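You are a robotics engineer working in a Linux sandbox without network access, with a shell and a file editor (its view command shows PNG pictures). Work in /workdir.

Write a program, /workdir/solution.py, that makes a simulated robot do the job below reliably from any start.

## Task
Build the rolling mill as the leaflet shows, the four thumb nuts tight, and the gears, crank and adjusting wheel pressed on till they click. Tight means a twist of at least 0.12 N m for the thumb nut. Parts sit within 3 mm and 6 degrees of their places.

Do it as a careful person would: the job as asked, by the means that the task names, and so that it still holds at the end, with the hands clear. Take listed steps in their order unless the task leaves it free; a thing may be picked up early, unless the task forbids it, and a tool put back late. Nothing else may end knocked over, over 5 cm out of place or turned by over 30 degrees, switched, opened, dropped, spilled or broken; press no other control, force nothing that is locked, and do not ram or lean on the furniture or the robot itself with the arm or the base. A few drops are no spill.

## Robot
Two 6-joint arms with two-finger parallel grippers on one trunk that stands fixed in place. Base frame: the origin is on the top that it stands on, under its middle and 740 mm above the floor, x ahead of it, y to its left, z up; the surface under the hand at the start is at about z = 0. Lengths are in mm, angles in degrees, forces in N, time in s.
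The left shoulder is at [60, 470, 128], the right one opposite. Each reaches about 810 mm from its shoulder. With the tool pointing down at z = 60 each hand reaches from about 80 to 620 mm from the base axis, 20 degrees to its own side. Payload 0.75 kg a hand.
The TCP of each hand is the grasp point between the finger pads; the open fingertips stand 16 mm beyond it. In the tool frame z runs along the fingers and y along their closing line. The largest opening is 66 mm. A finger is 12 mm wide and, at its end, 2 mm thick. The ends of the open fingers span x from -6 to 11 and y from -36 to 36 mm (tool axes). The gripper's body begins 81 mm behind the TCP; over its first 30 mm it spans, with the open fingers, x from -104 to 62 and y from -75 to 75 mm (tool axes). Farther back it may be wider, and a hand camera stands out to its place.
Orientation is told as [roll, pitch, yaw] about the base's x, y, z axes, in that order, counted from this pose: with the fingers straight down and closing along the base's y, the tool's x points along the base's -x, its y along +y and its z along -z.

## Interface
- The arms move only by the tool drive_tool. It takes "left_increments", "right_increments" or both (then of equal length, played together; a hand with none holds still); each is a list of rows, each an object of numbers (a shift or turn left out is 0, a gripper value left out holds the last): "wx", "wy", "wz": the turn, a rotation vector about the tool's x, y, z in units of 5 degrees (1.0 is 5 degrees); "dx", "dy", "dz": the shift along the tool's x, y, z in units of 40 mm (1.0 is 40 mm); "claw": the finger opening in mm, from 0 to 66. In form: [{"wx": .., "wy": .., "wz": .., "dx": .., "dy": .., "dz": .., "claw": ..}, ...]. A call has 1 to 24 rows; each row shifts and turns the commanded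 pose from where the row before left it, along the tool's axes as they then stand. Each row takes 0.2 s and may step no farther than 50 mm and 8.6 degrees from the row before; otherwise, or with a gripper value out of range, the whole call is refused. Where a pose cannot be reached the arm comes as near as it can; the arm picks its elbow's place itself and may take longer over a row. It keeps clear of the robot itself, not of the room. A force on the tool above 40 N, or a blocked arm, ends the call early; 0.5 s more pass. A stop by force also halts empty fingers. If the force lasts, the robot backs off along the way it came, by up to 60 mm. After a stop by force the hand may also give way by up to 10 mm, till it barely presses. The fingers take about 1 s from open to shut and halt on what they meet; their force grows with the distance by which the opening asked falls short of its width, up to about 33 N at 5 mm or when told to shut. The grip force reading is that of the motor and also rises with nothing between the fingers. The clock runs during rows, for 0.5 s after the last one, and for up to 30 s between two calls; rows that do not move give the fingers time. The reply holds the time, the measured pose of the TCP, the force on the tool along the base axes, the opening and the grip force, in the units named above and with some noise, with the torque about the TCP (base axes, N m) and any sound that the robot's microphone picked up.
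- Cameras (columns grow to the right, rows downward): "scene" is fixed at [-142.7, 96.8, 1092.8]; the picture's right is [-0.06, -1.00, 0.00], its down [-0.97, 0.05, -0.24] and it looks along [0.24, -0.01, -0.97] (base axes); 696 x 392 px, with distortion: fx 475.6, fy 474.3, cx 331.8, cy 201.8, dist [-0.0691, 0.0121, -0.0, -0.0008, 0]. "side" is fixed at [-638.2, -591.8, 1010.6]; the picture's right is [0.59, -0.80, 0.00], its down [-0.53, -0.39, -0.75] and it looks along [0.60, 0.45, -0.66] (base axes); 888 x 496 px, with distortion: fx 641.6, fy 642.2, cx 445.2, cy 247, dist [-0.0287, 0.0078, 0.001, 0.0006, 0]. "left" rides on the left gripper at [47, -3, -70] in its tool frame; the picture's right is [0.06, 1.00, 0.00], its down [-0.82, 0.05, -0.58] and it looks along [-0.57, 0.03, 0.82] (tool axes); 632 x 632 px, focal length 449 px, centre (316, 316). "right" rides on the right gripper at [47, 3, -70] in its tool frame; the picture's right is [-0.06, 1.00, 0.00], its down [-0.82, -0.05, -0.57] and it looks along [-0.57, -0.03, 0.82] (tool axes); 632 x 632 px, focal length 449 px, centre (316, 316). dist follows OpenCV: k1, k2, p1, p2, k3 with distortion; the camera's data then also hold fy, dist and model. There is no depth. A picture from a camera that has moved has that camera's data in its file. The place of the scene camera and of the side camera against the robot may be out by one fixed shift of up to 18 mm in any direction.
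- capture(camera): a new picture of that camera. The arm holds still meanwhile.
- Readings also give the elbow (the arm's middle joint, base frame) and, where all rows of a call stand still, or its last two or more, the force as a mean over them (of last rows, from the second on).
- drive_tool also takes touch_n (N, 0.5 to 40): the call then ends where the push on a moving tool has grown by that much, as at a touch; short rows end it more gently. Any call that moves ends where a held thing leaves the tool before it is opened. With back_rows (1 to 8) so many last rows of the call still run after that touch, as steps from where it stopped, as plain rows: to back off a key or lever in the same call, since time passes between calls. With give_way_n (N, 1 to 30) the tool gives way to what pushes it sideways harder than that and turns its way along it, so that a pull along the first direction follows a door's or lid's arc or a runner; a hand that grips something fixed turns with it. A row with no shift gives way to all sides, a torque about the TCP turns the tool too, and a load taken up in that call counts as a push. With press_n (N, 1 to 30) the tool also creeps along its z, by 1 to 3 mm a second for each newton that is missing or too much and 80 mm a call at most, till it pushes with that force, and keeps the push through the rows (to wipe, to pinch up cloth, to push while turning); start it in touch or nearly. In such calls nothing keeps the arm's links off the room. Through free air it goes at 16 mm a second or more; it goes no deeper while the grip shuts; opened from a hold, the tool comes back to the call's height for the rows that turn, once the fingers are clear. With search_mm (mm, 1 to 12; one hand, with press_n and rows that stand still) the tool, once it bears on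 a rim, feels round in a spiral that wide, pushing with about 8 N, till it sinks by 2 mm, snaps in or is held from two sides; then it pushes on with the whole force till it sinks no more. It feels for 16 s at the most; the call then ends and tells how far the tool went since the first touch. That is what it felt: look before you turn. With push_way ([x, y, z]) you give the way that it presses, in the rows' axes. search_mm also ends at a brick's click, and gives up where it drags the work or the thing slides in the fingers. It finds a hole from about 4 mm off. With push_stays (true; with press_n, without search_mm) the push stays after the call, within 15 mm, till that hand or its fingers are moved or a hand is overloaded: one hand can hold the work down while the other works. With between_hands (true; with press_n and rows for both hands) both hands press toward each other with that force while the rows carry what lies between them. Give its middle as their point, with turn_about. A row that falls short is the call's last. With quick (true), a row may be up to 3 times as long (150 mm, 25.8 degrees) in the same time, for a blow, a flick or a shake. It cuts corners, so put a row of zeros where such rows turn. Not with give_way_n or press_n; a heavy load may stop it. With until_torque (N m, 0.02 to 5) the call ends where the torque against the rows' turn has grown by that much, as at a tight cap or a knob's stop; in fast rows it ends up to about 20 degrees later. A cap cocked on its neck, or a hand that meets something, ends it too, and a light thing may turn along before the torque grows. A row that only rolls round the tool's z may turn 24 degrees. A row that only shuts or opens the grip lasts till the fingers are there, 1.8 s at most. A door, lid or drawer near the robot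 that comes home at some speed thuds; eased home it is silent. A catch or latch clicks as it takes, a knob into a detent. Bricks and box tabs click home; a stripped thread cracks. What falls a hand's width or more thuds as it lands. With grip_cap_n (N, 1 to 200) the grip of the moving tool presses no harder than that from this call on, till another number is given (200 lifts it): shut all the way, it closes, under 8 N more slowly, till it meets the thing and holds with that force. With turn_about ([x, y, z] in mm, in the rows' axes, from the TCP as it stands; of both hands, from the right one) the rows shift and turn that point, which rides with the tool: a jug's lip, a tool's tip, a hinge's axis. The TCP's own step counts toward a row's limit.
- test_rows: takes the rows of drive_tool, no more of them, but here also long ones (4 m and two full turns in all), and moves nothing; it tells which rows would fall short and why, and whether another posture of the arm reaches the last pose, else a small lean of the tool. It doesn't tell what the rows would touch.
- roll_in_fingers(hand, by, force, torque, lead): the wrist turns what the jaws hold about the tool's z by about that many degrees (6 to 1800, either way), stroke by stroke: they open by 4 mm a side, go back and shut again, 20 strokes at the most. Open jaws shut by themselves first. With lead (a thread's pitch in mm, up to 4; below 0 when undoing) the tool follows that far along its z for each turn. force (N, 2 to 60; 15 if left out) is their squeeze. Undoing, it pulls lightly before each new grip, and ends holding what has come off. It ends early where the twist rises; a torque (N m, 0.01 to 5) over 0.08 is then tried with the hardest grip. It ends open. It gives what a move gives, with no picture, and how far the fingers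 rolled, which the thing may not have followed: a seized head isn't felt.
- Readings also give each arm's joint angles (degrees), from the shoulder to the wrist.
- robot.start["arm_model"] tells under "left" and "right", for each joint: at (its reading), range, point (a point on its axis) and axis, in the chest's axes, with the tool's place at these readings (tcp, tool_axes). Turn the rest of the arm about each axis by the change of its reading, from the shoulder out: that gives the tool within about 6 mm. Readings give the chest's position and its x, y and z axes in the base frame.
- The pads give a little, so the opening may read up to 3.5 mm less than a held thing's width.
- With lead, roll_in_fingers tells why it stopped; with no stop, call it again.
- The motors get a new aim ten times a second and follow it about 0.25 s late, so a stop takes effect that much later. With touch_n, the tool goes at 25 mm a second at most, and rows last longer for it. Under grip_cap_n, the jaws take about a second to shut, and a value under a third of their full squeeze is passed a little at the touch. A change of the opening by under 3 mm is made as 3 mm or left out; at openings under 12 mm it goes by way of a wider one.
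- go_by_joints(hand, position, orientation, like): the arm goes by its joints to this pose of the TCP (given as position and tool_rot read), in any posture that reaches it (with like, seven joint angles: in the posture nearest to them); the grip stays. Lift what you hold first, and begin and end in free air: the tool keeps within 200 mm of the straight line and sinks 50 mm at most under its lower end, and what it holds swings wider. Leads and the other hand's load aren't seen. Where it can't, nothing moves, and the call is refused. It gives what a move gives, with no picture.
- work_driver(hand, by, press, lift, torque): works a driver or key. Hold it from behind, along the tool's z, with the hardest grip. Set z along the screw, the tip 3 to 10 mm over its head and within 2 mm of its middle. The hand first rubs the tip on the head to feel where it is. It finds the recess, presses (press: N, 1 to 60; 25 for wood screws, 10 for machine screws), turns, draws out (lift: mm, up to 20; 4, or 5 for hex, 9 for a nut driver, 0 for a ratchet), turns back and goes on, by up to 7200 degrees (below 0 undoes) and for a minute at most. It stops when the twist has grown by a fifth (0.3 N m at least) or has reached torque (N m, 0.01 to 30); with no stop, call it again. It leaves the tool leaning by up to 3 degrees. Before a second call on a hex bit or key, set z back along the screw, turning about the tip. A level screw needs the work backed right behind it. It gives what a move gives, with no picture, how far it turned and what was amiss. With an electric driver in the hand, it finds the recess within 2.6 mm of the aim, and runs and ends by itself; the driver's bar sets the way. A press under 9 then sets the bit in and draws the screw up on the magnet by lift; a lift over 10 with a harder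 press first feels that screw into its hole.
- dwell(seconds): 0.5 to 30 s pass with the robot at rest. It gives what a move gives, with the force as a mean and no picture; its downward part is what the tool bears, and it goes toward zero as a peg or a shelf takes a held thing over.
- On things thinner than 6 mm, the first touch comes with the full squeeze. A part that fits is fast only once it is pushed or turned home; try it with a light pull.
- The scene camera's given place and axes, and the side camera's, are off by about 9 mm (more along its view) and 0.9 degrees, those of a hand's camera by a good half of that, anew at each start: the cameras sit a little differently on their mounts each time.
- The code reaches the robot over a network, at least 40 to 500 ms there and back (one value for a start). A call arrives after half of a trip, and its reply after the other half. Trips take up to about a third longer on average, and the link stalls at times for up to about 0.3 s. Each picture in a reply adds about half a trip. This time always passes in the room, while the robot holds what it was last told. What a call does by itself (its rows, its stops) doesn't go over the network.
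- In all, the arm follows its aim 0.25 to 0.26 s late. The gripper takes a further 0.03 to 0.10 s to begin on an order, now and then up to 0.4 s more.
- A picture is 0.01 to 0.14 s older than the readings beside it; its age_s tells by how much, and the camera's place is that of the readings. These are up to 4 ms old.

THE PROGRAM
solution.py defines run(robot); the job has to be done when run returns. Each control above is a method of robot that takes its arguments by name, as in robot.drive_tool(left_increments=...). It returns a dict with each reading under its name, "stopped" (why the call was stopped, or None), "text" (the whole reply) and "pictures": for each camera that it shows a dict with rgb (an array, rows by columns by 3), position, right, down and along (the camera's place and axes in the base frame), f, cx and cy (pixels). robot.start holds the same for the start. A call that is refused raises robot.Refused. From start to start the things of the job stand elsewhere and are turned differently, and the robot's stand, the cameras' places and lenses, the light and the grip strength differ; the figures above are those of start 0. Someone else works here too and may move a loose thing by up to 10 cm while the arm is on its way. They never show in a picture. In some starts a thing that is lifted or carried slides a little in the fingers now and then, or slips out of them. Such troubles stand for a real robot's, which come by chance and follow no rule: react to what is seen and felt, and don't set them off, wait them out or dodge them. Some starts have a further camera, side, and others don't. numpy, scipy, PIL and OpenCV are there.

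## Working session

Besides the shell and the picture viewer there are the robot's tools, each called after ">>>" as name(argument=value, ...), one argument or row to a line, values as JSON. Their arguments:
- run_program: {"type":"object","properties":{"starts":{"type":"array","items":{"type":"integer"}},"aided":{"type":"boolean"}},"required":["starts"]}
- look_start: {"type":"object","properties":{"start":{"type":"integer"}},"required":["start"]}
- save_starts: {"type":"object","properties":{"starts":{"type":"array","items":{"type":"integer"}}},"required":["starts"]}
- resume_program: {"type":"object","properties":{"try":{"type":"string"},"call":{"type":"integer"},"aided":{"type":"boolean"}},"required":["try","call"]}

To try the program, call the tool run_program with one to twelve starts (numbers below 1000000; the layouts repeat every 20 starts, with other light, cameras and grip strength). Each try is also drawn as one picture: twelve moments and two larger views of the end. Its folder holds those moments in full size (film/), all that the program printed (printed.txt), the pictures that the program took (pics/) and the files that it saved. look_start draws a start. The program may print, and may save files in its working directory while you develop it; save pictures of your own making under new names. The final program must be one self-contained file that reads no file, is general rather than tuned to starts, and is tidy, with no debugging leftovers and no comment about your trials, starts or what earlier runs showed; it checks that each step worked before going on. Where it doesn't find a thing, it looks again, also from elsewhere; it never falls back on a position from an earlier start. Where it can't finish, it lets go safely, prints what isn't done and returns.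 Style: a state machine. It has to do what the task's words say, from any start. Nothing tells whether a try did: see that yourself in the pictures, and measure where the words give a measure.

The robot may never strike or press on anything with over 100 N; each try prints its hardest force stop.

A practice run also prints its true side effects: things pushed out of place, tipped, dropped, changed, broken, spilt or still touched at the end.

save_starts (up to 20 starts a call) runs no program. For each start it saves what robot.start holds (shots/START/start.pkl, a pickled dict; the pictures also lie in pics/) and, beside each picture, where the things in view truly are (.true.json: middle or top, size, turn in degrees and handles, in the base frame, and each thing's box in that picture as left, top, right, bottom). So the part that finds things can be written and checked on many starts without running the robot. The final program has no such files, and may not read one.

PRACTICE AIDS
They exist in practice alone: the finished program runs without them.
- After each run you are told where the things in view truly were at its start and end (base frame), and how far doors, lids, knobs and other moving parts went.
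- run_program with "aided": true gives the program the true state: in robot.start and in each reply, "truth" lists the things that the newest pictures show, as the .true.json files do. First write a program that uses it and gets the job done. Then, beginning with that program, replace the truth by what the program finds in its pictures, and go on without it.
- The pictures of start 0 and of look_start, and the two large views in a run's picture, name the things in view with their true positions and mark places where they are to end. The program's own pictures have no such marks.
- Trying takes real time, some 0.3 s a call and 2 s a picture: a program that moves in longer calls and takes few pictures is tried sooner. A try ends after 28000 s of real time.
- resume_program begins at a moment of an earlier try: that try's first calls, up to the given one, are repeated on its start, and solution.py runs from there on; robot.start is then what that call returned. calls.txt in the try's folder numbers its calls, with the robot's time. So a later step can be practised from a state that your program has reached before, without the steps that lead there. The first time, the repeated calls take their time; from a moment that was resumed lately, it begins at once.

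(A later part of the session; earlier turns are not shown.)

```bash
cd /workdir; cat src/55_joints* src/60_hand*
```

```text
# ---------------------------------------------------------------- the arms' kinematics
# A posture is the six angles waist, shoulder, elbow, forearm roll, wrist pitch and wrist roll.

UPPER_ARM = np.array([59.55, 0, 300.0])
FOREARM, HAND_LENGTH = 300.0, 199.7
JOINT_RANGE = np.array([[-175, -104, 2, -175, -105, -175], [175, 70, 178, 175, 126, 175]])
STIFFNESS = np.array([0.75, 2.4, 2.4, 0.2, 0.65, 0.2])  # N m a degree
DOWNWARD = turn(Y, 180)


class Joints(Node):
    """An arm's joints: their readings, and the offsets by which the true angles differ from them."""

    def __init__(self, belief, sign):
        super().__init__(belief, None, np.zeros(6), spread(*[2.5] * 6))
        self.sign = sign
        self.shoulder = np.array([60, -470 * sign, 128.0])
        self.axes = [sign * Z, Y, Y, sign * X, Y, sign * X]
        self.read = np.zeros(6)

    def chain(self, angles):
        """The pose of each joint's link, and last the tool's."""
        links = [shift(*self.shoulder), np.eye(4), shift(*UPPER_ARM) @ turn(Y, -90), shift(FOREARM), np.eye(4), np.eye(4)]
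        poses = [np.eye(4)]
        for link, axis, angle in zip(links, self.axes, angles):
            poses.append(poses[-1] @ link @ turn(axis, angle))
        return poses[1:] + [poses[-1] @ shift(HAND_LENGTH) @ turn(Y, 90)]

    def place(self, angles):
        return self.chain(angles)[-1]

    def solve(self, pose, wrist_up):
        """The angles that put the tool at a pose, with the wrist bent down or up; None beyond reach."""
        wrist = apply(pose, -HAND_LENGTH * Z) - self.shoulder
        out, span, upper = np.hypot(*wrist[:2]), np.linalg.norm(wrist), np.linalg.norm(UPPER_ARM)
        cosine = (upper ** 2 + span ** 2 - FOREARM ** 2) / (2 * upper * span)
        if abs(cosine) > 1:
            return None
        lean = np.arctan2(out, wrist[2]) - np.arccos(cosine)
        waist, shoulder, slope = np.degrees([
            np.arctan2(wrist[1], wrist[0]), lean - np.arctan2(UPPER_ARM[0], UPPER_ARM[2]),
            np.arctan2(upper * np.cos(lean) - wrist[2], out - upper * np.sin(lean))])
        rest = turn(Y, -slope) @ turn(Z, -waist) @ pose @ turn(Y, -90)
        bend = -1 if wrist_up else 1
        roll, pitch, spin = np.degrees([
            np.arctan2(bend * rest[1, 0], -bend * rest[2, 0]), bend * np.arccos(np.clip(rest[0, 0], -1, 1)),
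            np.arctan2(bend * rest[0, 1], bend * rest[0, 2])])
        return np.array([self.sign * waist, shoulder, slope - shoulder + 90, self.sign * roll, pitch, self.sign * spin])

    def nearest(self, pose, like):
        """Of the angles that put the tool at a pose, those nearest to `like`; None beyond reach."""
        both = [self.solve(pose, wrist_up) for wrist_up in (False, True)]
        return None if both[0] is None else min(both, key=lambda angles: np.abs(angles - like).sum())

    def screws(self, angles):
        """The twist in the base frame that one degree of each joint gives the tool."""
        return np.column_stack([carried(link) @ np.r_[0, 0, 0, axis] for link, axis in zip(self.chain(angles), self.axes)])

    def yielding(self, angles, force, behind=0.0):
        """By how much the joints give way to a force that acts so far behind the TCP."""
        point = apply(self.place(angles), -behind * Z)
        return np.r_[np.degrees(force), cross(point, force)] @ self.screws(angles) / 1000 / STIFFNESS

    @property
    def pose(self):
        return self.place(self.read + self.local)

    def own_rates(self):
        return self.screws(self.read + self.local)

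    def nudge(self, twist):
        self.local = self.local + twist


# ---------------------------------------------------------------- one arm with its gripper and camera

LENS = shift(47, 0, -70) @ turn(Y, -35.1) @ turn(Z, 90)
LENS_SKEW = 3.43
MOUNT_DOUBT = spread(4, 4, 7, 0.5, 0.5, 0.5)
SLACK_DOUBT = spread(0.5, 0.5, 0.5, 0.12, 0.12, 0.12)
FINGERTIP, PAD = 17.0, 3.0
# A finger's corners: far side at the root, both ends of the tip, and the outer edge that faces the camera.
FINGER = np.array([(-23.6, 6.2, -44), (-1.1, -0.1, 17.6), (7.6, -0.1, 17.6), (8.7, 1.9, 17.6), (15, 15.8, -14)])
# Balls (middle and radius) that cover a finger's wide root, and the gripper's body with its camera.
ROOT = np.array([(x, radius, z, radius) for far, z, radius in ((-8, -30, 11), (-11, -55, 16), (-15, -76, 20)) for x in (far, 7)])
BODY = np.array([(x, y, -98, 20) for x in (-18, 8) for y in range(-58, 59, 29)]
                + [(0, 0, -135, 40), (0, 0, -170, 38), (0, 0, -205, 45), (-55, 0, -118, 26), (-88, 0, -118, 30),
                   (49, 0, -72, 14)])
HAND_WEIGHT = 4.6
HELD_UP, BLOCKED = 12.0, 18.0  # N
FAR_SHORT = 16.0
LEAST_PLAY = np.array([0.23, 0.12, 0.1, 0.08, 0.1, 0.25])


class Setback(Exception):
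    """A step did not go as planned."""


def finger_corners(width):
    return [(FINGER + [0, width / 2, 0]) * [1, side, 1] for side in (-1, 1)]


class Hand:
    """Moves an arm so that its true pose, not just its command, gets where it is wanted."""

    def __init__(self, robot, side, belief):
        self.robot, self.side = robot, side
        sign = 1 if side == "right" else -1
        self.joints = Joints(belief, sign)
        self.tool = Node(belief, self.joints, np.eye(4), SLACK_DOUBT)
        self.camera = Node(belief, self.tool, turn(Z, sign * LENS_SKEW) @ LENS, MOUNT_DOUBT)
        self.held = None
        self.heard = ""
        self.mounted = False
        self.note(robot.start)
        self.last_look = self.joints.read
        # A joint is commanded beyond where it is wanted: by its sag, by the `slack` of its friction, by a learned `lead`.
        self.slack, self.lead = np.zeros(6), np.zeros(6)
        self.rest()

    def note(self, reply):
        """Takes in the readings of a reply."""
        angles = np.delete(reply[self.side + "_joint angles"], 2)
        pose = shift(*reply[self.side + "_position"])
        pose[:3, :3] = Rotation.from_euler("xyz", reply[self.side + "_tool_rot"], degrees=True).as_matrix()
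        self.joints.read = self.refined(angles, pose @ DOWNWARD)
        self.width = reply[self.side + "_grip_width"]
        self.felt = np.array(reply[self.side + "_wrist_force"])
        self.twist = -np.array(reply[self.side + "_wrist_torque"]) @ (pose @ DOWNWARD)[:3, 2]
        self.listen(reply)
        return reply

    def listen(self, reply):
        self.heard += "".join(line for line in reply["text"].splitlines() if "heard" in line)

    @property
    def clicked(self):
        return "snap" in self.heard or "click" in self.heard

    def refined(self, angles, pose):
        """Joint readings, made as fine as the reading of the tool's pose."""
        now = self.joints.place(angles)
        scale = np.array([1, 1, 1, 2, 2, 2])
        rates = scale[:, None] * (carried(inverse(now)) @ self.joints.screws(angles))
        return angles + np.linalg.solve(rates.T @ rates + 0.02 * np.eye(6), rates.T @ (scale * to_twist(inverse(now) @ pose)))

    def posture(self, pose, like=None):
        """The readings at which the tool truly has a pose; None where it can't get there."""
        target = pose @ inverse(self.tool.local)
        angles = self.joints.solve(target, False)
        if angles is None:
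            return None
        if like is not None:
            angles = self.joints.nearest(target, like)
        elif abs(angles[3]) > 90:
            angles = self.joints.solve(target, True)
        angles = angles - self.joints.local
        free = np.all((angles > JOINT_RANGE[0] + 3) & (angles < JOINT_RANGE[1] - 3)) and angles[2] > 22
        return angles if free else None

    def pose_at(self, posture):
        return self.joints.place(posture + self.joints.local) @ self.tool.local

    def hull(self, width=None):
        """Balls (middle and radius, in the tool's axes) that cover the hand and what it holds."""
        width, points = self.width if width is None else width, []
        roots = [(ROOT + [0, width / 2, 0, 0]) * [1, side, 1, 1] for side in (-1, 1)]
        for corners in finger_corners(width):
            points += [np.linspace(corners[a], corners[b], 6) for a, b in ((1, 0), (3, 4))]
        if self.held is not None:
            edges = self.held.kind.shape.table[:, :3]
            points.append(apply(self.held.local, edges[::len(edges) // 40]))
        points = np.vstack(points)
        return np.vstack([BODY, *roots, np.column_stack([points, np.ones(len(points))])])

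    def sag(self, posture):
        weight = 0 if self.held is None else self.held.kind.weight
        return self.joints.yielding(posture, -HAND_WEIGHT * Z, 100) + self.joints.yielding(posture, -weight * Z - self.force)

    def play(self, posture):
        """How far each joint's command may stray before the joint follows it."""
        return LEAST_PLAY + 0.6 * np.abs(self.joints.yielding(posture, -HAND_WEIGHT * Z, 100))

    def rest(self):
        """Where the command is no longer known, takes it to be the one that holds the arm as it stands."""
        self.wanted, self.force, self.adrift = self.joints.read, np.zeros(3), True
        self.aim = self.joints.place(self.wanted - self.sag(self.wanted) + self.slack + self.lead)

    def resume(self):
        """Lifts the arm a little by an order that is not relative, so that its command is known again."""
        angles = self.posture(raised(self.tool.pose, 8), self.joints.read)
        if angles is None:
            angles = self.joints.read
        slack = np.clip(angles - self.joints.read, -self.play(angles), self.play(angles))
        command = angles - self.sag(angles) + slack
        aim = self.joints.place(command)
        orientation = Rotation.from_matrix((aim @ DOWNWARD)[:3, :3]).as_euler("xyz", degrees=True)
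        with contextlib.suppress(self.robot.Refused):
            self.note(self.robot.go_by_joints(hand=self.side, position=aim[:3, 3].tolist(),
                                              orientation=orientation.tolist(), like=np.insert(command, 2, 0).tolist()))
            self.aim, self.wanted, self.slack, self.lead, self.adrift = aim, angles, slack, np.zeros(6), False
            self.catch_up()

    def send(self, rows, **options):
        """Plays rows, and tells why they were cut short, if they were."""
        for first in range(0, len(rows), 24):
            reply = self.note(self.robot.drive_tool(**{self.side + "_increments": rows[first:first + 24]}, **options))
            if reply["stopped"] or "out of reach" in reply["text"]:
                self.rest()
                return reply["stopped"] or "out of reach"
        return None

    def drive(self, rows):
        stop = self.send(rows)
        if stop:
            raise Setback(f"the {self.side} arm was stopped: {stop}")

    @property
    def rolled(self):
        return self.joints.sign * self.joints.read[5]

    def roll(self, angle, pace, **options):
        """Rolls the hand round what is between its pads, so many degrees a row."""
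        count = int(abs(angle) / pace) + 1
        stop = self.send([{"wz": float(angle) / count / 5}] * count, turn_about=[PAD, 0, 0], **options)
        self.rest()
        return stop

    def rows_to(self, posture):
        """The rows that command the arm on to a posture."""
        self.wanted = posture
        aim = self.joints.place(posture - self.sag(posture) + self.slack + self.lead)
        gap, angle = apart(self.aim, aim)
        count = int(max(gap / 49, angle / 8.4)) + 1
        rows = []
        for pose in [between(self.aim, aim, (k + 1) / count) for k in range(count)]:
            twist = to_twist(inverse(self.aim) @ pose) / [40, 40, 40, 5, 5, 5]
            rows.append(dict(zip(("dx", "dy", "dz", "wx", "wy", "wz"), twist.tolist())))
            self.aim = pose
        return rows

    def steer(self, postures, claw=None, learn=1.0):
        """Plays a path, and learns a share of how far the joints trail at its end."""
        rows = []
        for posture in postures:
            play = self.play(posture)
            self.slack = np.clip(self.slack + 2 * (posture - self.wanted), -play, play)
            rows += self.rows_to(posture)
        if claw is not None:
            rows[0]["claw"] = float(claw)
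        self.drive(rows + [{}])
        if learn and apart(self.pose_at(self.wanted), self.tool.pose)[0] > FAR_SHORT:
            raise self.blocked()
        self.catch_up(learn)

    def blocked(self):
        self.relax()
        return Setback(f"something is in the {self.side} hand's way")

    def settle(self):
        """Waits for the hand, which drifts on unread for a while after the wrist has been nearly straight."""
        self.note(self.robot.dwell(seconds=3.5))
        self.catch_up()

    def catch_up(self, share=1.0):
        trail = share * (self.wanted - self.joints.read)
        self.lead, self.wanted = np.clip(self.lead + trail, -4, 4), self.wanted - trail

    def glide(self, goal, step=15, learn=1.0):
        """Goes straight to a pose."""
        start = self.pose_at(self.wanted)
        gap, angle = apart(start, goal)
        count = int(max(gap / step, angle / 6)) + 1
        postures = [self.wanted]
        for k in range(count):
            postures.append(self.posture(between(start, goal, (k + 1) / count), postures[-1]))
            if postures[-1] is None:
                raise Setback(f"a pose is out of the {self.side} arm's reach")
        self.steer(postures[1:], learn=learn)

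    def creep(self, goals):
        """Steps through poses in free air.  The joints stick at rest, so only a steady advance homes in on a line."""
        for goal in goals:
            self.glide(goal, learn=0.6)
            if -self.felt @ goal[:3, 2] > BLOCKED:
                raise self.blocked()

    def feed(self, goal, way):
        """Goes to a pose along a direction, in touch with a guide, till it is there or held up."""
        left = (goal - self.pose_at(self.wanted))[:3, 3] @ way
        for step in itertools.chain((2.5, 2.5, 5), itertools.repeat(12)):
            left -= np.clip(left - 1, 2.5, step)
            self.glide(shift(*-left * way) @ goal, step=4, learn=0)
            if -self.felt @ way > HELD_UP or (goal - self.tool.pose)[:3, 3] @ way < 1 or left < -9:
                return

    def bear(self, force, posture=None):
        """Presses with a force, in a posture or else where it has got to."""
        before, rows = self.force, []
        for self.force in np.linspace(before, force, 4)[1:]:
            rows += self.rows_to(self.joints.read if posture is None else posture)
        self.drive(rows + [{}, {}])

    def relax(self):
        self.bear(np.zeros(3))

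    def grip(self, width):
        self.drive([{"claw": float(width)}, {}])

    def photo(self):
        """A picture of this hand's camera, and the joint readings that go with it."""
        reply = self.robot.capture(camera=self.side)
        self.listen(reply)
        picture = reply["pictures"][self.side]
        pose = shift(*picture["position"])
        pose[:3, :3] = Rotation.from_matrix(np.column_stack([picture[way] for way in ("right", "down", "along")])).as_matrix()
        self.joints.read = self.refined(self.joints.read, pose @ inverse(turn(Z, self.joints.sign * LENS_SKEW) @ LENS))
        return picture, self.joints.read

    def view(self, picture, read):
        """A picture as a view from where the camera is believed to have been, with the fingers masked."""
        kept = np.exp(-np.abs(read - self.last_look).sum() / 80)
        self.joints.read = self.last_look = read
        self.tool.local = from_twist(kept * to_twist(self.tool.local))
        self.tool.fade(kept, (1 - kept ** 2) * SLACK_DOUBT)
        view = View(picture, self.camera.pose)
        for corners, side in zip(finger_corners(self.width), (-1, 1)):
            outline = view.project(apply(self.tool.pose, np.vstack([corners, corners[-1] + [0, side * 80, 0]])))
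            below = [[outline[-1, 0], 1500], outline[0] + 3 * (outline[0] - outline[1])]
            polygon = np.vstack([outline, below]).astype(np.int32)
            cv2.fillPoly(view.blind, [polygon], 1)
            cv2.polylines(view.blind, [polygon], True, 1, 9)
        return view

    def find_mount(self, picture):
        """Learns from the outline of the open fingers how the camera sits on the gripper."""
        fingers = Shape(2.0)
        for corners in finger_corners(self.width):
            for a, b in ((0, 1), (1, 2), (3, 4)):
                fingers.line(corners[a], corners[b])
        view = View(picture, self.camera.pose)
        _, known, noise = self.tool.belief.relation(self.camera, self.tool)
        starts = [self.tool.pose @ shift(*offset) for offset in itertools.product((-9, 0, 9), repeat=3)]
        rough = max((view.locate(fingers, start, 0.5 * (known + noise)) for start in starts), key=lambda fit: fit.score)
        fit = view.fit(fingers, self.tool.pose, known + noise, rough.pose, (1.5, 1, 1, 0.8))
        self.mounted = fit.score > 0.68
        if self.mounted:
            self.tool.belief.learn(self.camera, self.tool, fit)
```

```bash
cd /workdir; cat src/70_bench* src/80_steps*
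```

```text
# ---------------------------------------------------------------- the bench: looking and getting about

RESTING_DOUBT = spread(4, 4, 0.4, 0.15, 0.15, 6)
STRAY_DOUBT = spread(4, 4, 3, 1.5, 1.5, 6)
PUSHED_DOUBT = spread(7, 7, 0, 0, 0, 7)
MARGIN = 14.0
ELBOW_ROOM = 552.0
DETOURS = (0, 35), (0, 80), (0, 140), (50, 20), (60, 90), (130, 60), (130, 140)
WORK_AREA = (-100, -440), (440, 440)
CLEARINGS = (330, -440), (390, -430), (450, -430)  # free bench for the right hand, mirrored for the left
LOOKOUTS = [np.array([x, y, 10.0]) for x in (90, 260) for y in (-330, -150, 150, 330)]
STOCK = {BEARING: 2, SPACER: 2, PRESSURE: 2, YOKE: 1, CRANK: 1, NUT: 4, WHEEL: 1, GEAR: 2, GROOVED: 1, PLAIN: 1}
TRAYS = {"left": (BEARING, SPACER, PRESSURE, YOKE), "right": (CRANK, NUT, WHEEL, GEAR, GROOVED, PLAIN)}
TRAY_RIMS = {YOKE: tray_shape(-94, 94, -212, 45), CRANK: tray_shape(-54, 174, -90, 227)}  # in a packed part's axes
USUAL_HEADINGS = range(-114, -65, 6)


def fixtures():
    """The robot's mast and arm bases, and the room that is left to the leaflet and the walls."""
    mast, bases, room = Shape(), Shape(), Shape()
    mast.rods += [(2, np.array([5.0, 0, 0]), 55, 55), (2, np.array([0.0, 0, 55]), 70, 42)]
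    mast.rods += [(2, np.array([-0.25 * (z - 125), 0, z]), 50, 34) for z in range(125, 500, 50)]
    for y in (-470, 470):
        bases.rods += [(2, np.array([60.0, y, 0]), 25, 100), (2, np.array([60.0, y, 25]), 140, 60)]
    for z in range(0, 250, 25):
        room.solid((330 + 0.42 * z, -230, z), (480, 300, z + 25))
    room.solid((-200, 575, 0), (700, 700, 900))
    room.solid((580, -700, 0), (700, 700, 900))
    return mast, bases, room


def viewpoint(target, distance, bearing, tilt=0.0):
    """The tool's pose from which the camera sees `target` just beyond the fingertips, looking toward `bearing`."""
    sight = apply(LENS, distance * unit(np.array([0, -0.2, 1])))
    return shift(*target) @ turn(Z, bearing) @ turn(Y, -tilt) @ DOWNWARD @ shift(*-sight)


class Bench:
    """The things on the bench, and the two hands that look at them and move among them."""

    def __init__(self, robot):
        self.belief = Belief()
        self.hands = {side: Hand(robot, side, self.belief) for side in ("left", "right")}
        self.fixtures = fixtures()
        self.frame, self.frame_moved = None, False
        self.things, self.trays = [], {}
        self.last_lost, self.tumbled, self.nut_axis = None, False, Z

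    def view(self, hand, shot=None):
        return hand.view(*(shot or hand.photo()))

    def stage(self, view, hand, but=None):
        """Tells a view where its camera is now believed to be, and what stands in the way."""
        view.pose = hand.camera.pose
        view.standing = self.solids([but])

    def solids(self, but=()):
        return [(thing.kind.shape, thing.pose) for thing in self.things if thing not in but] + list(self.trays.items())

    def sight(self, view, hand, thing, stray=None):
        """Finds a thing near where it is expected and learns from it; None if the view doesn't show that place.

        With the doubt `stray`, it is also sought where it may have got to by a push or a slip.
        """
        self.stage(view, hand, thing)
        _, known, noise = self.belief.relation(hand.camera, thing)
        doubt = known + noise + spread(0.3, 0.3, 0.3, 0.1, 0.1, 0.1)
        fit = view.locate(thing.kind.shape, thing.pose, doubt)
        if fit.seen < 100:
            return None
        if stray is not None:
            other = view.locate(thing.kind.shape, thing.pose, doubt + stray)
            if other.seen > 100 and other.score > max(fit.score + 2.6 / np.sqrt(other.seen), thing.kind.least - 0.1):
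                thing.fade(1.0, stray)
                fit = other
        found = bool(fit.score > thing.kind.least - (0.25 if thing is hand.held else 0.12))
        if found:
            self.belief.learn(hand.camera, thing, fit)
        return found

    def sight_mill(self, view, hand):
        """Learns from the frame and from what is built into it."""
        found = [self.sight(view, hand, self.frame, 0.3 * PUSHED_DOUBT)] * 2
        found += [self.sight(view, hand, thing) for thing in self.things if thing.built_in]
        self.frame_moved = found.count(False) > found.count(True)
        if self.frame_moved:
            raise Setback("the mill is not where it was")

    def inspect(self, hand, thing, stray):
        """Whether a thing on the mill is found, from where the hand is or else from another side."""
        target = thing.pose[:3, 3]
        for swing in (None, 0, 50, -50):
            shot = hand.photo() if swing is None else self.look_from(hand, target, 210, self.bearing(hand, target) + swing, 10)
            if shot is not None:
                view = self.view(hand, shot)
                self.sight_mill(view, hand)
                if self.sight(view, hand, thing, stray):
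                    return True
        return False

    def discover(self, view, hand, kinds, level, headings, doubt):
        """Admits the parts that a view shows and that are still missing, each as the kind that fits it best."""
        self.stage(view, hand)
        found = []
        for kind in filter(self.missing, kinds):
            angles = [angle for angle in headings if angle < min(headings) + max(kind.period, 1)]
            for pose in view.search(kind, *WORK_AREA, level, angles, 3 + 2 * STOCK[kind]):
                rates = carried(inverse(pose)) @ self.belief.rates(hand.camera)
                fit = view.locate(kind.shape, pose, doubt + rates @ self.belief.doubt @ rates.T)
                if fit.seen > 120 and view.bears_out(kind, fit):
                    found.append((kind, fit))
        taken = self.solids()
        for kind, fit in sorted(found, key=lambda entry: -entry[1].score * entry[1].seen ** 0.1):
            core = apply(fit.pose, kind.shape.core)
            if all(shape.distance(apply(inverse(pose), core)).min() > 0 for shape, pose in taken):
                taken.append((kind.shape, fit.pose))
                if self.missing(kind):
                    self.things.append(Thing(self.belief, kind))
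                    self.place(hand, self.things[-1], fit, level, doubt)

    def place(self, hand, thing, fit, level, doubt):
        """Takes a thing to rest on a level, where a fit has it."""
        pose = shift(*fit.pose[:2, 3], level + thing.kind.rest) @ turn(Z, heading(fit.pose))
        thing.attach(None, pose, doubt + spread(30, 30, 0, 0, 0, 0))
        self.belief.learn(hand.camera, thing, fit)

    def forget(self, thing):
        """Counts a part as missing; unless it stood on the bench, it may have tumbled."""
        if thing in self.things:
            self.things.remove(thing)
            self.last_lost = np.r_[thing.pose[:2, 3], 10]
            self.tumbled |= thing.fallen or thing.parent is not None
            self.nut_axis = thing.pose[:3, 2] if thing.kind is NUT else self.nut_axis

    def loose(self, kind):
        return [thing for thing in self.things if thing.kind is kind and not thing.built_in]

    def missing(self, kind):
        return STOCK[kind] - sum(thing.kind is kind for thing in self.things)

    def clearances(self, hand, postures, hull, but=None):
        """For each posture, how far a hull stays from each obstacle."""
        chains = [hand.joints.chain(posture + hand.joints.local) for posture in postures]
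        points, radii = np.array([apply(chain[-1], hull[:, :3]) for chain in chains]), hull[:, 3]
        columns = [[ELBOW_ROOM - chain[2][1, 3] for chain in chains], np.min(points[..., 2] - radii, axis=1) - TRAY_FLOOR]
        for shape, pose in [(shape, np.eye(4)) for shape in self.fixtures] + self.solids([hand.held, but]):
            columns.append(np.min(shape.distance(apply(inverse(pose), points)) - radii, axis=1))
        return np.column_stack(columns)

    def crowding(self, hand, pose, hull=None, but=None):
        """How badly a pose falls short of keeping clear of everything; infinite if it can't be reached."""
        posture = hand.posture(pose)
        if posture is None:
            return np.inf
        gaps = self.clearances(hand, [posture], hand.hull() if hull is None else hull, but)
        return np.sum(np.maximum(MARGIN - gaps, 0) ** 2)

    def roomiest(self, hand, poses, claw=None):
        """The first of some poses that keeps clear, else the least crowded."""
        return min(poses, key=lambda pose: self.crowding(hand, pose, hand.hull(claw)))

    def route(self, hand, goal, claw=None):
        """Postures from here to a pose, along the shortest of many detours that keeps clear."""
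        first, last, hull = hand.wanted, hand.posture(goal), hand.hull(claw)
        if last is None:
            raise Setback(f"a pose is out of the {hand.side} arm's reach")
        needed = np.minimum(self.clearances(hand, [first, last], hull).min(axis=0) - 1, MARGIN)
        stops = [first]
        for share, (ahead, up) in itertools.product((0, 0.15, 0.35, 0.6, 0.85, 1), DETOURS):
            posture = first + share * (last - first)
            stops.append(hand.posture(shift(ahead, 0, up) @ hand.pose_at(posture), posture))
        stops = [posture for posture in stops if posture is not None] + [last]
        poses, end = [hand.pose_at(posture) for posture in stops], len(stops) - 1

        @functools.cache
        def leg(a, b):
            gap, angle = apart(poses[a], poses[b])
            count = int(max(gap / 24, angle / 7, np.abs(stops[b] - stops[a]).max() / 7)) + 1
            path = list(np.linspace(stops[a], stops[b], count + 1)[1:])
            return np.maximum(needed - self.clearances(hand, path, hull).min(axis=0), 0).sum(), path

        ways = [list(zip((0, *via), (*via, end))) for count in range(3) for via in itertools.combinations(range(1, end), count)]
        ways.sort(key=lambda way: sum(np.linalg.norm((poses[a] - poses[b])[:3, 3]) + 10 for a, b in way))
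        way = next((way for way in ways if all(leg(a, b)[0] == 0 for a, b in way)), None)
        way = way or min(ways, key=lambda way: sum(leg(a, b)[0] for a, b in way))
        return [posture for a, b in way for posture in leg(a, b)[1]]

    def travel(self, hand, goal, claw=None):
        if hand.adrift:
            hand.resume()
        path = self.route(hand, goal, claw)
        hand.steer(path, claw)
        if min(abs(posture[4]) for posture in path) < 30:
            hand.settle()

    def bearing(self, hand, target):
        return np.degrees(np.arctan2(*(target - hand.joints.shoulder)[1::-1]))

    def park(self, hand):
        self.travel(hand, shift(310, -400 * hand.joints.sign, 230) @ DOWNWARD)

    def look_from(self, hand, target, distance, bearing, tilt=0.0):
        """A picture of a place from a given side; None where the hand can't go."""
        pose = viewpoint(target, distance, bearing, tilt)
        if self.crowding(hand, pose) > 0:
            return None
        self.travel(hand, pose)
        return hand.photo()

    def find_frame(self, view, hand):
        """Finds the frame in a view of an arm whose errors are still unknown."""
        self.stage(view, hand, self.frame)
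        fits = []
        for pose in view.search(PLINTH, (30, -140), (330, 170), 0, range(-180, 0, 6), 6):
            rates = carried(inverse(pose)) @ self.belief.rates(hand.camera)
            doubt = RESTING_DOUBT + rates @ self.belief.doubt @ rates.T
            rough = view.fit(PLINTH.shape, pose, doubt, blurs=(10, 8, 6, 5, 4, 3, 2, 2))
            fits.append(view.fit(FRAME.shape, pose, doubt, rough.pose, blurs=(6, 5, 4, 3, 2, 1.5, 1, 1, 0.8)))
        best = max(fits, key=lambda fit: fit.score, default=None)
        if best is None or best.score < 0.5 or best.seen < 600:
            return False
        if self.frame is None:
            self.frame, self.frame_moved = Thing(self.belief, FRAME), True
            self.things.append(self.frame)
        if self.frame_moved:
            self.place(hand, self.frame, best, 0, spread(0, 0, 0.3, 0.1, 0.1, 20))
        else:
            self.belief.learn(hand.camera, self.frame, best)
        self.frame_moved = False
        return True

    def calibrate(self, hand):
        """Looks at the frame from several sides, which tells its place and the arm's errors."""
        target, sightings = np.array([165.0, 25, 50]), 0
        for distance, swing, tilt in ((310, 0, 0), (280, 0, 25), (250, -35, -10), (250, 35, -10), (230, -75, 0),
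                                      (230, 75, 0), (200, 0, 12)):
            shot = self.look_from(hand, target, distance, self.bearing(hand, target) + swing, tilt)
            if shot is None:
                continue
            if not hand.mounted and hand.held is None:
                hand.find_mount(shot[0])
            view = self.view(hand, shot)
            if (sightings and self.sight(view, hand, self.frame)) or self.find_frame(view, hand):
                target, sightings = apply(self.frame.pose, 65 * Z), sightings + 1
        if sightings < 3:
            raise Setback(f"the {hand.side} camera does not find the frame")

    def take_stock(self, hand):
        """Looks over a hand's tray till its parts are all found."""
        side = -hand.joints.sign
        for x, bearing in ((100, 0), (190, 0), (200, -35 * side), (90, -60 * side)):
            shot = self.look_from(hand, np.array([x, 235 * side, 15]), 270, bearing, -22)
            if shot is None:
                continue
            view = self.view(hand, shot)
            for thing in self.things:
                self.sight(view, hand, thing)
            self.discover(view, hand, TRAYS[hand.side], TRAY_FLOOR, USUAL_HEADINGS, RESTING_DOUBT)
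            self.find_trays(view)
            if not any(map(self.missing, TRAYS[hand.side])):
                break

    def find_trays(self, view):
        """Admits each tray whose rim a view shows round the parts that are packed in it."""
        for kind, shape in TRAY_RIMS.items():
            for part in self.loose(kind) if shape not in self.trays else ():
                fit = view.fit(shape, raised(part.pose, -TRAY_FLOOR), spread(1.5, 1.5, 0.3, 0.1, 0.1, 0.7))
                if fit.seen > 800 and fit.score > 0.4:
                    self.trays[shape] = fit.pose

    def lookouts(self):
        """Places to look for missing parts, beginning where the last one went missing."""
        if self.last_lost is None:
            return LOOKOUTS
        return sorted(LOOKOUTS + [self.last_lost], key=lambda spot: np.linalg.norm(spot - self.last_lost))

    def overlook(self, hand, spot, sides, distances, tilt):
        """A view of a spot from the first of some sides that is free, with the known things brought up to date."""
        for swing, distance in itertools.product(sides, distances):
            shot = self.look_from(hand, spot, distance, self.bearing(hand, spot) + swing, tilt)
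            if shot is not None:
                view = self.view(hand, shot)
                for thing in list(self.things):
                    knocked = self.tumbled and thing is not self.frame and not thing.built_in
                    found = self.sight(view, hand, thing, thing.lying(PUSHED_DOUBT) if knocked else None)
                    if found is False and knocked and tilt < 0:
                        self.forget(thing)
                self.stage(view, hand)
                return view
        return None

    def look_for_strays(self, hand, spot, attempt):
        """Looks for missing parts round a spot, however they are turned, from a side that changes with each attempt."""
        view = self.overlook(hand, spot, np.roll([0, 40, -40, 80, -80], 1 - max(attempt, 1)), (270, 330), -22)
        if view is not None and not self.tumbled:
            self.discover(view, hand, STOCK, TRAY_FLOOR / 2, range(-180, 180, 6), STRAY_DOUBT)
        if view is not None and (self.tumbled or attempt > 1):
            view.mute()
            for kind in filter(self.missing, STOCK):
                fits = refine(view, kind, rummage(view, kind, spot, 150, 60))
                for pose in distinct(kind, [fit.pose for fit in fits if fit.score > kind.least - 0.05], 3, 1):
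                    view.standing = self.solids()
                    if self.missing(kind) and possible(view, kind, pose):
                        self.examine(view, hand, kind, pose)

    def examine(self, first, hand, kind, guess):
        """Looks from several sides at what may be a fallen part, and admits it as it lies in all the views.

        A nut's two ends look alike, so it is taken to point as it last did.
        """
        spot, views, poses = apply(guess, kind.shape.middle), [first], [guess] + flipped(kind, guess)
        for sides in ((-75, -45, -110), (0, 15, -15), (75, 45, 110)):
            view = self.overlook(hand, spot, sides, (190, 230, 280), 8)
            if view is not None:
                view.mute()
                fits = refine(view, kind, poses + rummage(view, kind, spot, 24, 15))
                views, poses = [view] + views, poses + distinct(kind, [fit.pose for fit in fits], 3, 3)
        fits = max((agree(views[::-1], kind, pose) for pose in poses), key=lambda fits: sum(fit.merit for fit in fits))
        if fits and np.average([fit.score for fit in fits], weights=[fit.seen for fit in fits]) > kind.least:
            part, pose = Thing(self.belief, kind), tidied(kind, fits[-1].pose)
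            part.attach(None, pose @ NUT_OVER if kind is NUT and pose[:3, 2] @ self.nut_axis < 0 else pose, 2 * BETWEEN_VIEWS)
            part.fallen = True
            self.things.append(part)
# ---------------------------------------------------------------- the leaflet

@dataclasses.dataclass
class Grip:
    """The tool's pose in a part's axes, the part's width there, and whether it serves only to set the part upright."""
    pose: np.ndarray
    width: float
    righting: bool = False


@dataclasses.dataclass
class Hold:
    """How a kind of part is gripped: its width, the fingertips' height on it, and the tool's possible turns."""
    width: float
    tip: float
    bearings: tuple = (0,)
    pitches: tuple = (0,)

    def grips(self):
        """The tool's poses in the part's axes."""
        return [shift(z=self.tip + 4.2 * abs(np.sin(np.radians(pitch)))) @ turn(Z, bearing) @ turn(Y, pitch)
                @ DOWNWARD @ shift(-PAD, 0, -FINGERTIP) for bearing, pitch in itertools.product(self.bearings, self.pitches)]


HOLDS = {BEARING: Hold(18, 4, (90, -90)), SPACER: Hold(18, 16.5, (90, -90)), PRESSURE: Hold(18, 12, (90, -90)),
         YOKE: Hold(30, 2, (0, 180)), PLAIN: Hold(32, -5, (180,)), GROOVED: Hold(32, -5, (180,)), NUT: Hold(21, 2.5),
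         GEAR: Hold(32, 1.3, pitches=(14, 20, 27, 34)), CRANK: Hold(HUB_WIDTH, 3, (180, 162, 198), (14, 20, 27, 34)),
         WHEEL: Hold(44, 13, pitches=(0, -12, -22, 12, 22))}


def round_nips(middle, width):
    return [(shift(*middle) @ turn(Z, angle), width) for angle in range(0, 180, 15)]


def block_nips(height):
    return [(shift(z=height / 2), 60)] + [(shift(0, y, height / 2) @ way, width) for y in (-13, 13)
                                          for way, width in ((turn(Z, 90), 18), (turn(X, 90), height))]


# The places at which the fingers can take a part that has fallen over: they close along y, on so wide a piece.
NIPS = {BEARING: block_nips(20), SPACER: block_nips(33), PRESSURE: block_nips(21),
        YOKE: [(shift(x, 0, 6), width) for x, width in ((-40, 60), (0, 30), (40, 60))],
        PLAIN: [(shift(), 32)], GROOVED: [(shift(), 32)], NUT: round_nips((0, 0, 7), 21) + [(shift(z=7) @ turn(X, 90), 14)],
        GEAR: round_nips((0, 0, 5), 32), WHEEL: round_nips((0, 0, 18), 44) + round_nips((0, 0, 6), 20),
        CRANK: round_nips((0, 0, 7), HUB_WIDTH) + round_nips((46.8, 0, 30), 15.6)}


def righting_grips(kind, pose):
    """The grips on a fallen part that come from above."""
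    for (nip, width), pitch, roll in itertools.product(NIPS[kind], range(0, 360, 12), (0, 180)):
        grip = nip @ turn(Y, pitch) @ turn(Z, roll) @ shift(-PAD, 0, 3 - FINGERTIP)
        if tilt_of(pose @ grip) > 128:
            yield Grip(grip, width, True)


def best_rest(kind, grip):
    """The most upright pose on the origin in which a grip can set a part down, and how much work that leaves."""
    options = []
    for pitch in range(-46, 39, 6):
        pose = kind.shape.grounded(turn(Y, pitch) @ DOWNWARD @ inverse(grip))
        tilt, height = tilt_of(pose), apply(pose, kind.shape.middle)[2]
        tips = apply(pose @ grip, FINGER[1:3])[:, 2].min()
        options.append((700 * round(tilt / 90) + 0.4 * wrapped(tilt, 90) ** 2 + 12 * height + 40 * min(tips - 1, 0) ** 2
                        + 0.02 * pitch ** 2, pose))
    return min(options, key=lambda option: option[0])


def toppled(kind, pose):
    """The pose into which a part tips when it is let go: with its steepest axis upright."""
    axis = max([*pose[:3, :3].T, *-pose[:3, :3].T], key=lambda axis: axis[2])
    return kind.shape.grounded(from_twist(np.r_[0, 0, 0, np.degrees(cross(axis, Z))]) @ pose)


def rise(tool):
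    """The most upward way that runs between the fingers."""
    return unit(Z - tool[2, 1] * tool[:3, 1])


@dataclasses.dataclass(eq=False)
class Step:
    """A part goes along its own -z to a seat in the frame's axes, where it is laid, screwed, pressed or handed over.

    It is guided over the last `stroke` of that way, is clear of everything at `reach`, and is let
    go `early` where the fingers have no room to go on.
    """
    kind: Kind
    side: str
    seat: np.ndarray
    stroke: float
    reach: float
    early: float = 0.0
    manner: str = "lay"


def over_posts(kind, x, level, early=0.0):
    return Step(kind, "left", shift(x, 0, level), POST_TOP - level, POST_TOP - level, early)


def into_bearings(kind, level):
    return Step(kind, "right", shift(z=level), 16, POST_TOP + 16 - level)


def onto_thread(x, y):
    return Step(NUT, "right" if x > 0 else "left", shift(x, y, NUT_SEAT), POST_TOP - NUT_SEAT, 15, manner="screw")


def onto_shaft(kind, start, tip, level):
    return Step(kind, "right", shift(start, 0, level) @ turn(Y, 90), tip - start, tip - start, manner="press")


def handover(side):
    """Rests a nut on the yoke, where both hands reach it."""
    return Step(NUT, side, shift(25, 0, YOKE_TOP), 0, 22, manner="rest")


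def leaflet():
    return [over_posts(BEARING, 40, 50), over_posts(BEARING, -40, 50), into_bearings(PLAIN, LOWER_AXIS),
            over_posts(SPACER, 40, 70, 1.0), over_posts(SPACER, -40, 70, 1.0), into_bearings(GROOVED, UPPER_AXIS),
            over_posts(PRESSURE, 40, 103, 4.5), over_posts(PRESSURE, -40, 103, 4.5), over_posts(YOKE, 0, 124),
            *(onto_thread(x, y) for x, y in POSTS),
            onto_shaft(GEAR, 51, 81.5, LOWER_AXIS), onto_shaft(GEAR, 51, 64.7, UPPER_AXIS),
            onto_shaft(CRANK, 65, 81.5, LOWER_AXIS), Step(WHEEL, "right", shift(z=144), 12, 12, manner="press")]


def alike(kind):
    """The turns about its z that are all one to a round part; any other part is built in as it was packed."""
    return [turn(Z, angle) for angle in range(0, 360, 360 if kind.period >= 180 else int(kind.period) or 15)]
```

```bash
cd /workdir; sed -n 1,270p src/90_machine.py
```

```text
# ---------------------------------------------------------------- the state machine

HELD_DOUBT = spread(1.5, 0.4, 1.5, 1.5, 3.0, 1.5)
SEATED_DOUBT = spread(0.5, 0.5, 1.5, 0.7, 0.7, 0.7)
LEEWAY = {"lay": (2.5, 2.5), "screw": (2.5, 2.5), "press": (2.5, 4.5), "rest": (9, 3)}  # across and along the seat's axis
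FULL_ROLL = 160
BINDING, TIGHT = 0.16, 0.24  # N m; a reading of the twist includes up to 0.1 of the wrist's friction
HARDEST_PUSH = 34.0
PATIENCE = 8


class Assembly:
    """Takes the leaflet's steps in order.  Each state is a method that returns the next one.

    survey > choose > reach > grasp > carry > align > insert > release > check > choose ... > finish
    A nut goes from insert by screw, rounds of stroke, lift and regrip, and tighten to release.
    A push fit goes by press, a gear by shift_grip before that, and one that sticks by wriggle.
    A part that has fallen over goes from grasp, and a nut that is upside down from insert and
    turn_over, by set_upright and put_down back to search.
    A setback in any state leads to recover, from there back into the step, to put_down or to
    search, and to give_up if a step has too many.
    """

    def __init__(self, robot):
        self.robot, self.bench, self.steps = robot, Bench(robot), leaflet()
        self.hand = self.bench.hands["left"]
        self.part = self.grip = self.seat = self.origin = None
        self.setbacks, self.rounds, self.tried = 0, 0, []
        self.surveyed = self.bound = self.fast = False

    def run(self, state):
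        while state is not None:
            try:
                state = state()
            except (Setback, self.robot.Refused) as setback:
                print(f"Setback in {state.__name__}: {setback}")
                self.setbacks += 1
                state = self.recover if self.setbacks <= PATIENCE else self.give_up

    # -------- planning

    @property
    def step(self):
        return self.steps[0]

    def use(self, hand):
        if hand is not self.hand:
            self.bench.park(self.hand)
        self.hand = hand

    def awkwardness(self, hand, poses, width, but=None, roll=0):
        """How crowded some poses of a hand are, how nearly they straighten elbow and wrist, and how far they twist the wrist."""
        cost = sum(self.bench.crowding(hand, pose, hand.hull(width), but) for pose in poses)
        if np.isinf(cost):
            return cost
        postures = np.array([hand.posture(pose) for pose in poses])
        cost += np.sum(np.maximum([36, 45] - np.abs(postures[:, [2, 4]]), 0) ** 2 / [10, 40])
        return cost + np.sum((postures[0, [3, 5]] - [0, hand.joints.sign * roll]) ** 2) / 1600

    def sweep(self, hand):
        """The ends of the longest range over which a hand's wrist may roll at the step's seat."""
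        rolls = np.arange(-FULL_ROLL, FULL_ROLL + 1, 20)
        angles = hand.joints.solve(self.bench.frame.pose @ self.step.seat @ DOWNWARD @ shift(z=-FINGERTIP), False)
        if angles is None:
            raise Setback(f"a post is out of the {hand.side} arm's reach")
        postures = [np.r_[(angles - hand.joints.local)[:5], hand.joints.sign * roll] for roll in rolls]
        gaps = self.bench.clearances(hand, postures, BODY)[:, 1:].min(axis=1)
        clear = gaps >= min(6, np.median(gaps))
        runs = [rolls[list(run)] for free, run in itertools.groupby(range(len(rolls)), clear.__getitem__) if free]
        return max(runs, key=len)[[0, -1]]

    def best_seat(self, hand, grip):
        """Of the step's equal seats, the one that suits a grip best, and its awkwardness."""
        step, options = self.step, []
        roll = self.sweep(hand)[0] + 15 if step.manner == "screw" else 0
        for seat in (step.seat @ spin for spin in alike(step.kind)):
            poses = [self.bench.frame.pose @ seat @ shift(z=height) @ grip for height in (step.early, step.reach + 8)]
            options.append((self.awkwardness(hand, poses, HOLDS[step.kind].width + 8, self.part, roll), seat))
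        return min(options, key=lambda option: option[0])

    def risk(self, hand, part, grip):
        """How far the open fingers would run into things beside a fallen part, and how often this grip has been tried."""
        tool, hull = part.pose @ grip.pose, hand.hull(min(grip.width + 8, 66))
        postures = [hand.posture(shift(*height * rise(tool)) @ tool) for height in (0, 5, 12, 24, 40, 55, 70)]
        if any(posture is None for posture in postures):
            return np.inf
        gaps = np.minimum(self.bench.clearances(hand, postures, hull).min(axis=0),
                          self.bench.clearances(hand, postures[-3:], hand.hull(66)).max(axis=0))
        gaps[1] += TRAY_FLOOR + 1 - min(part.kind.shape.lowest(part.pose), TRAY_FLOOR)
        again = sum(gap < 8 and angle < 20 for gap, angle in (apart(tool, other) for other in self.tried))
        return 60 * np.sum(np.maximum(1.5 - gaps, 0) ** 2) + 400 * again

    def picks(self, pose, fallen, seat_costs):
        """The grips on the step's part as it lies, each with what it costs to bring the part where it is to go."""
        kind, detour = self.step.kind, min(cost for cost, _ in seat_costs) + 250 + 500 * len(self.tried)
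        if not fallen or tilt_of(pose) < 22:
            for spin, (cost, upright) in itertools.product(alike(kind), seat_costs):
                yield cost, Grip(spin @ upright, HOLDS[kind].width)
        for grip in righting_grips(kind, pose) if fallen else ():
            yield detour + best_rest(kind, grip.pose)[0], grip

    def best_pick(self, hand):
        """The loose part of the step's kind that suits a hand best, and the grip on it; None if it reaches none."""
        loose = self.bench.loose(self.step.kind)
        seat_costs = [(self.best_seat(hand, upright)[0], upright) for upright in HOLDS[self.step.kind].grips()]
        for parts in ([part for part in loose if part.parent is self.bench.frame or part.fallen and len(self.tried) < 6], loose):
            options = [(cost + self.awkwardness(hand, [part.pose @ grip.pose], grip.width + 14, part)
                        + (self.risk(hand, part, grip) if part.fallen else 0), part, grip)
                       for part in parts for cost, grip in self.picks(part.pose, part.fallen, seat_costs)]
            cost, *pick = min(options, key=lambda option: option[0], default=(np.inf,))
            if np.isfinite(cost):
                return pick
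        return None

    # -------- where the part is

    @property
    def lift_way(self):
        """The way along which the part is approached and lifted."""
        return self.origin[:3, 2] if tilt_of(self.origin) > 60 and not self.grip.righting else rise(self.origin @ self.grip.pose)

    def before_grip(self, height):
        """The tool's pose so far short of its grip on the part."""
        return shift(*height * self.lift_way) @ self.part.pose @ self.grip.pose

    def before_seat(self, height):
        """The tool's pose that holds the part so far short of its seat."""
        return self.bench.frame.pose @ self.seat @ shift(z=height) @ inverse(self.part.local)

    def off_seat(self):
        """Where the part is, in its seat's axes."""
        return to_twist(inverse(self.bench.frame.pose @ self.seat) @ self.part.pose)

    def before_nut(self, height):
        """The tool's pose, rolled back for a stroke, so far short of its grip on the nut on its thread."""
        return self.bench.frame.pose @ self.seat @ shift(z=max(self.off_seat()[2] - 3, 1) + height) @ self.grip.pose

    @property
    def way(self):
        return -(self.bench.frame.pose @ self.seat)[:3, 2]

    @property
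    def guided(self):
        """Whether the part is on its posts or its shaft."""
        if self.seat is None or self.part not in self.bench.things:
            return False
        return np.hypot(*self.off_seat()[:2]) < (20 if self.step.manner == "press" else 12) and self.off_seat()[2] < self.step.reach + 2

    @property
    def gripped(self):
        return -5 < self.hand.width - self.grip.width < 2.5

    @property
    def held_doubt(self):
        return carried(self.grip.pose) @ HELD_DOUBT @ carried(self.grip.pose).T

    def lost(self, why):
        self.bench.forget(self.part)
        return Setback(f"the {self.part.kind.name} {why}")

    def spot(self):
        """A new look at the part where it lies."""
        if not self.bench.sight(self.bench.view(self.hand), self.hand, self.part, self.part.lying(PUSHED_DOUBT)):
            raise self.lost("is not where it was")

    def feel(self, view):
        """Sees how the part lies in the fingers, where it may have slid."""
        self.part.fade(1.0, 0.05 * self.held_doubt)
        if not (self.gripped and self.bench.sight(view, self.hand, self.part, 6 * self.held_doubt)):
            raise Setback(f"the {self.part.kind.name} is not seen in the fingers")

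    def watch(self):
        """A new look at the held part and at the mill."""
        view = self.bench.view(self.hand)
        self.feel(view)
        self.bench.sight_mill(view, self.hand)

    def lean(self, force):
        """Pushes with a force in the seat's axes, from the point on its axis that the part has reached."""
        posture = self.hand.posture(self.before_seat(self.off_seat()[2]), self.hand.wanted)
        self.hand.bear((self.bench.frame.pose @ self.seat)[:3, :3] @ force, posture)

    # -------- states: fetching a part

    def survey(self):
        """Finds the frame and the parts, and learns each arm's errors."""
        for side in ("right", "left"):
            self.use(self.bench.hands[side])
            self.bench.calibrate(self.hand)
            self.bench.take_stock(self.hand)
        self.surveyed = True
        return self.search

    def search(self):
        """Looks for missing parts, from new sides after each setback."""
        bench = self.bench
        for spot in bench.lookouts():
            if not any(map(bench.missing, STOCK)):
                break
            self.use(bench.hands["left" if spot[1] > 0 else "right"])
            bench.look_for_strays(self.hand, spot, self.setbacks)
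        bench.tumbled &= any(map(bench.missing, STOCK))
        return self.choose

    def choose(self):
        """Picks the part for the next step and the way to grip it."""
        self.part, self.seat, self.fast = None, None, False
        if not self.steps:
            return self.finish
        hand = self.bench.hands[self.step.side]
        pick = self.best_pick(hand)
        if pick is None and self.step.manner == "screw":
            self.steps.insert(0, handover("right" if hand.side == "left" else "left"))
            return self.choose
        if pick is None:
            raise Setback(f"there is no {self.step.kind.name} within reach")
        self.use(hand)
        self.part, self.grip = pick
        self.origin = self.part.pose
        if self.part.fallen:
            self.tried.append(self.origin @ self.grip.pose)
        return self.reach if len(self.tried) <= PATIENCE + 2 else self.give_up

    def reach(self):
        """Brings the open fingers down round the part, looking again on the way."""
        bench, hand, part = self.bench, self.hand, self.part
        bench.travel(hand, bench.roomiest(hand, [self.before_grip(height) for height in (70, 55, 44, 36)], 66), 66)
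        part.fade(1.0, part.lying(spread(2, 2, 0, 0, 0, 3)))
        self.spot()
        hand.grip(min(self.grip.width + (9 if part.fallen else 14), 66))
        hand.glide(self.before_grip(30), step=8)
        hand.creep([self.before_grip(23)])
        self.spot()
        hand.creep([self.before_grip(height) for height in (16, 9, 4, 0)])
        return self.grasp

    def grasp(self):
        """Shuts the fingers on the part, lifts it, and sees how it lies in them."""
        hand, part = self.hand, self.part
        hand.grip(0)
        if not self.gripped:
            raise self.lost("is not between the fingers")
        self.origin, hand.held, hand.heard = part.pose, part, ""
        part.attach(hand.tool, inverse(self.grip.pose), self.held_doubt)
        hand.glide(shift(*30 * self.lift_way) @ hand.tool.pose)
        hand.tool.fade(0.7, 0.5 * SLACK_DOUBT)
        self.feel(self.bench.view(hand))
        return self.set_upright if self.grip.righting else self.carry

    def set_upright(self):
        """Finds a free place where a fallen part can be set down nearer to upright, and be taken again with ease."""
        hand, kind, grip = self.hand, self.part.kind, inverse(self.part.local)
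        rest = best_rest(kind, grip)[1]
        lying = toppled(kind, rest)
        picks = self.picks(lying, True, [(0, upright) for upright in HOLDS[kind].grips()])
        sequels = sorted(picks, key=lambda pick: pick[0])[:10]

        def cost(place):
            again = min(later + self.awkwardness(hand, [raised(place @ lying @ other.pose, 20)], 66) for later, other in sequels)
            return again + self.awkwardness(hand, [raised(place @ rest @ grip, z) for z in (6, 42)], hand.width)

        places = [shift(x, y * hand.joints.sign) @ turn(Z, angle) for x, y in CLEARINGS for angle in range(0, 360, 20)]
        self.origin = min(places, key=cost) @ rest
        return self.put_down

    # -------- states: building it in

    def carry(self):
        """Takes the part to just before its place."""
        bench, hand = self.bench, self.hand
```

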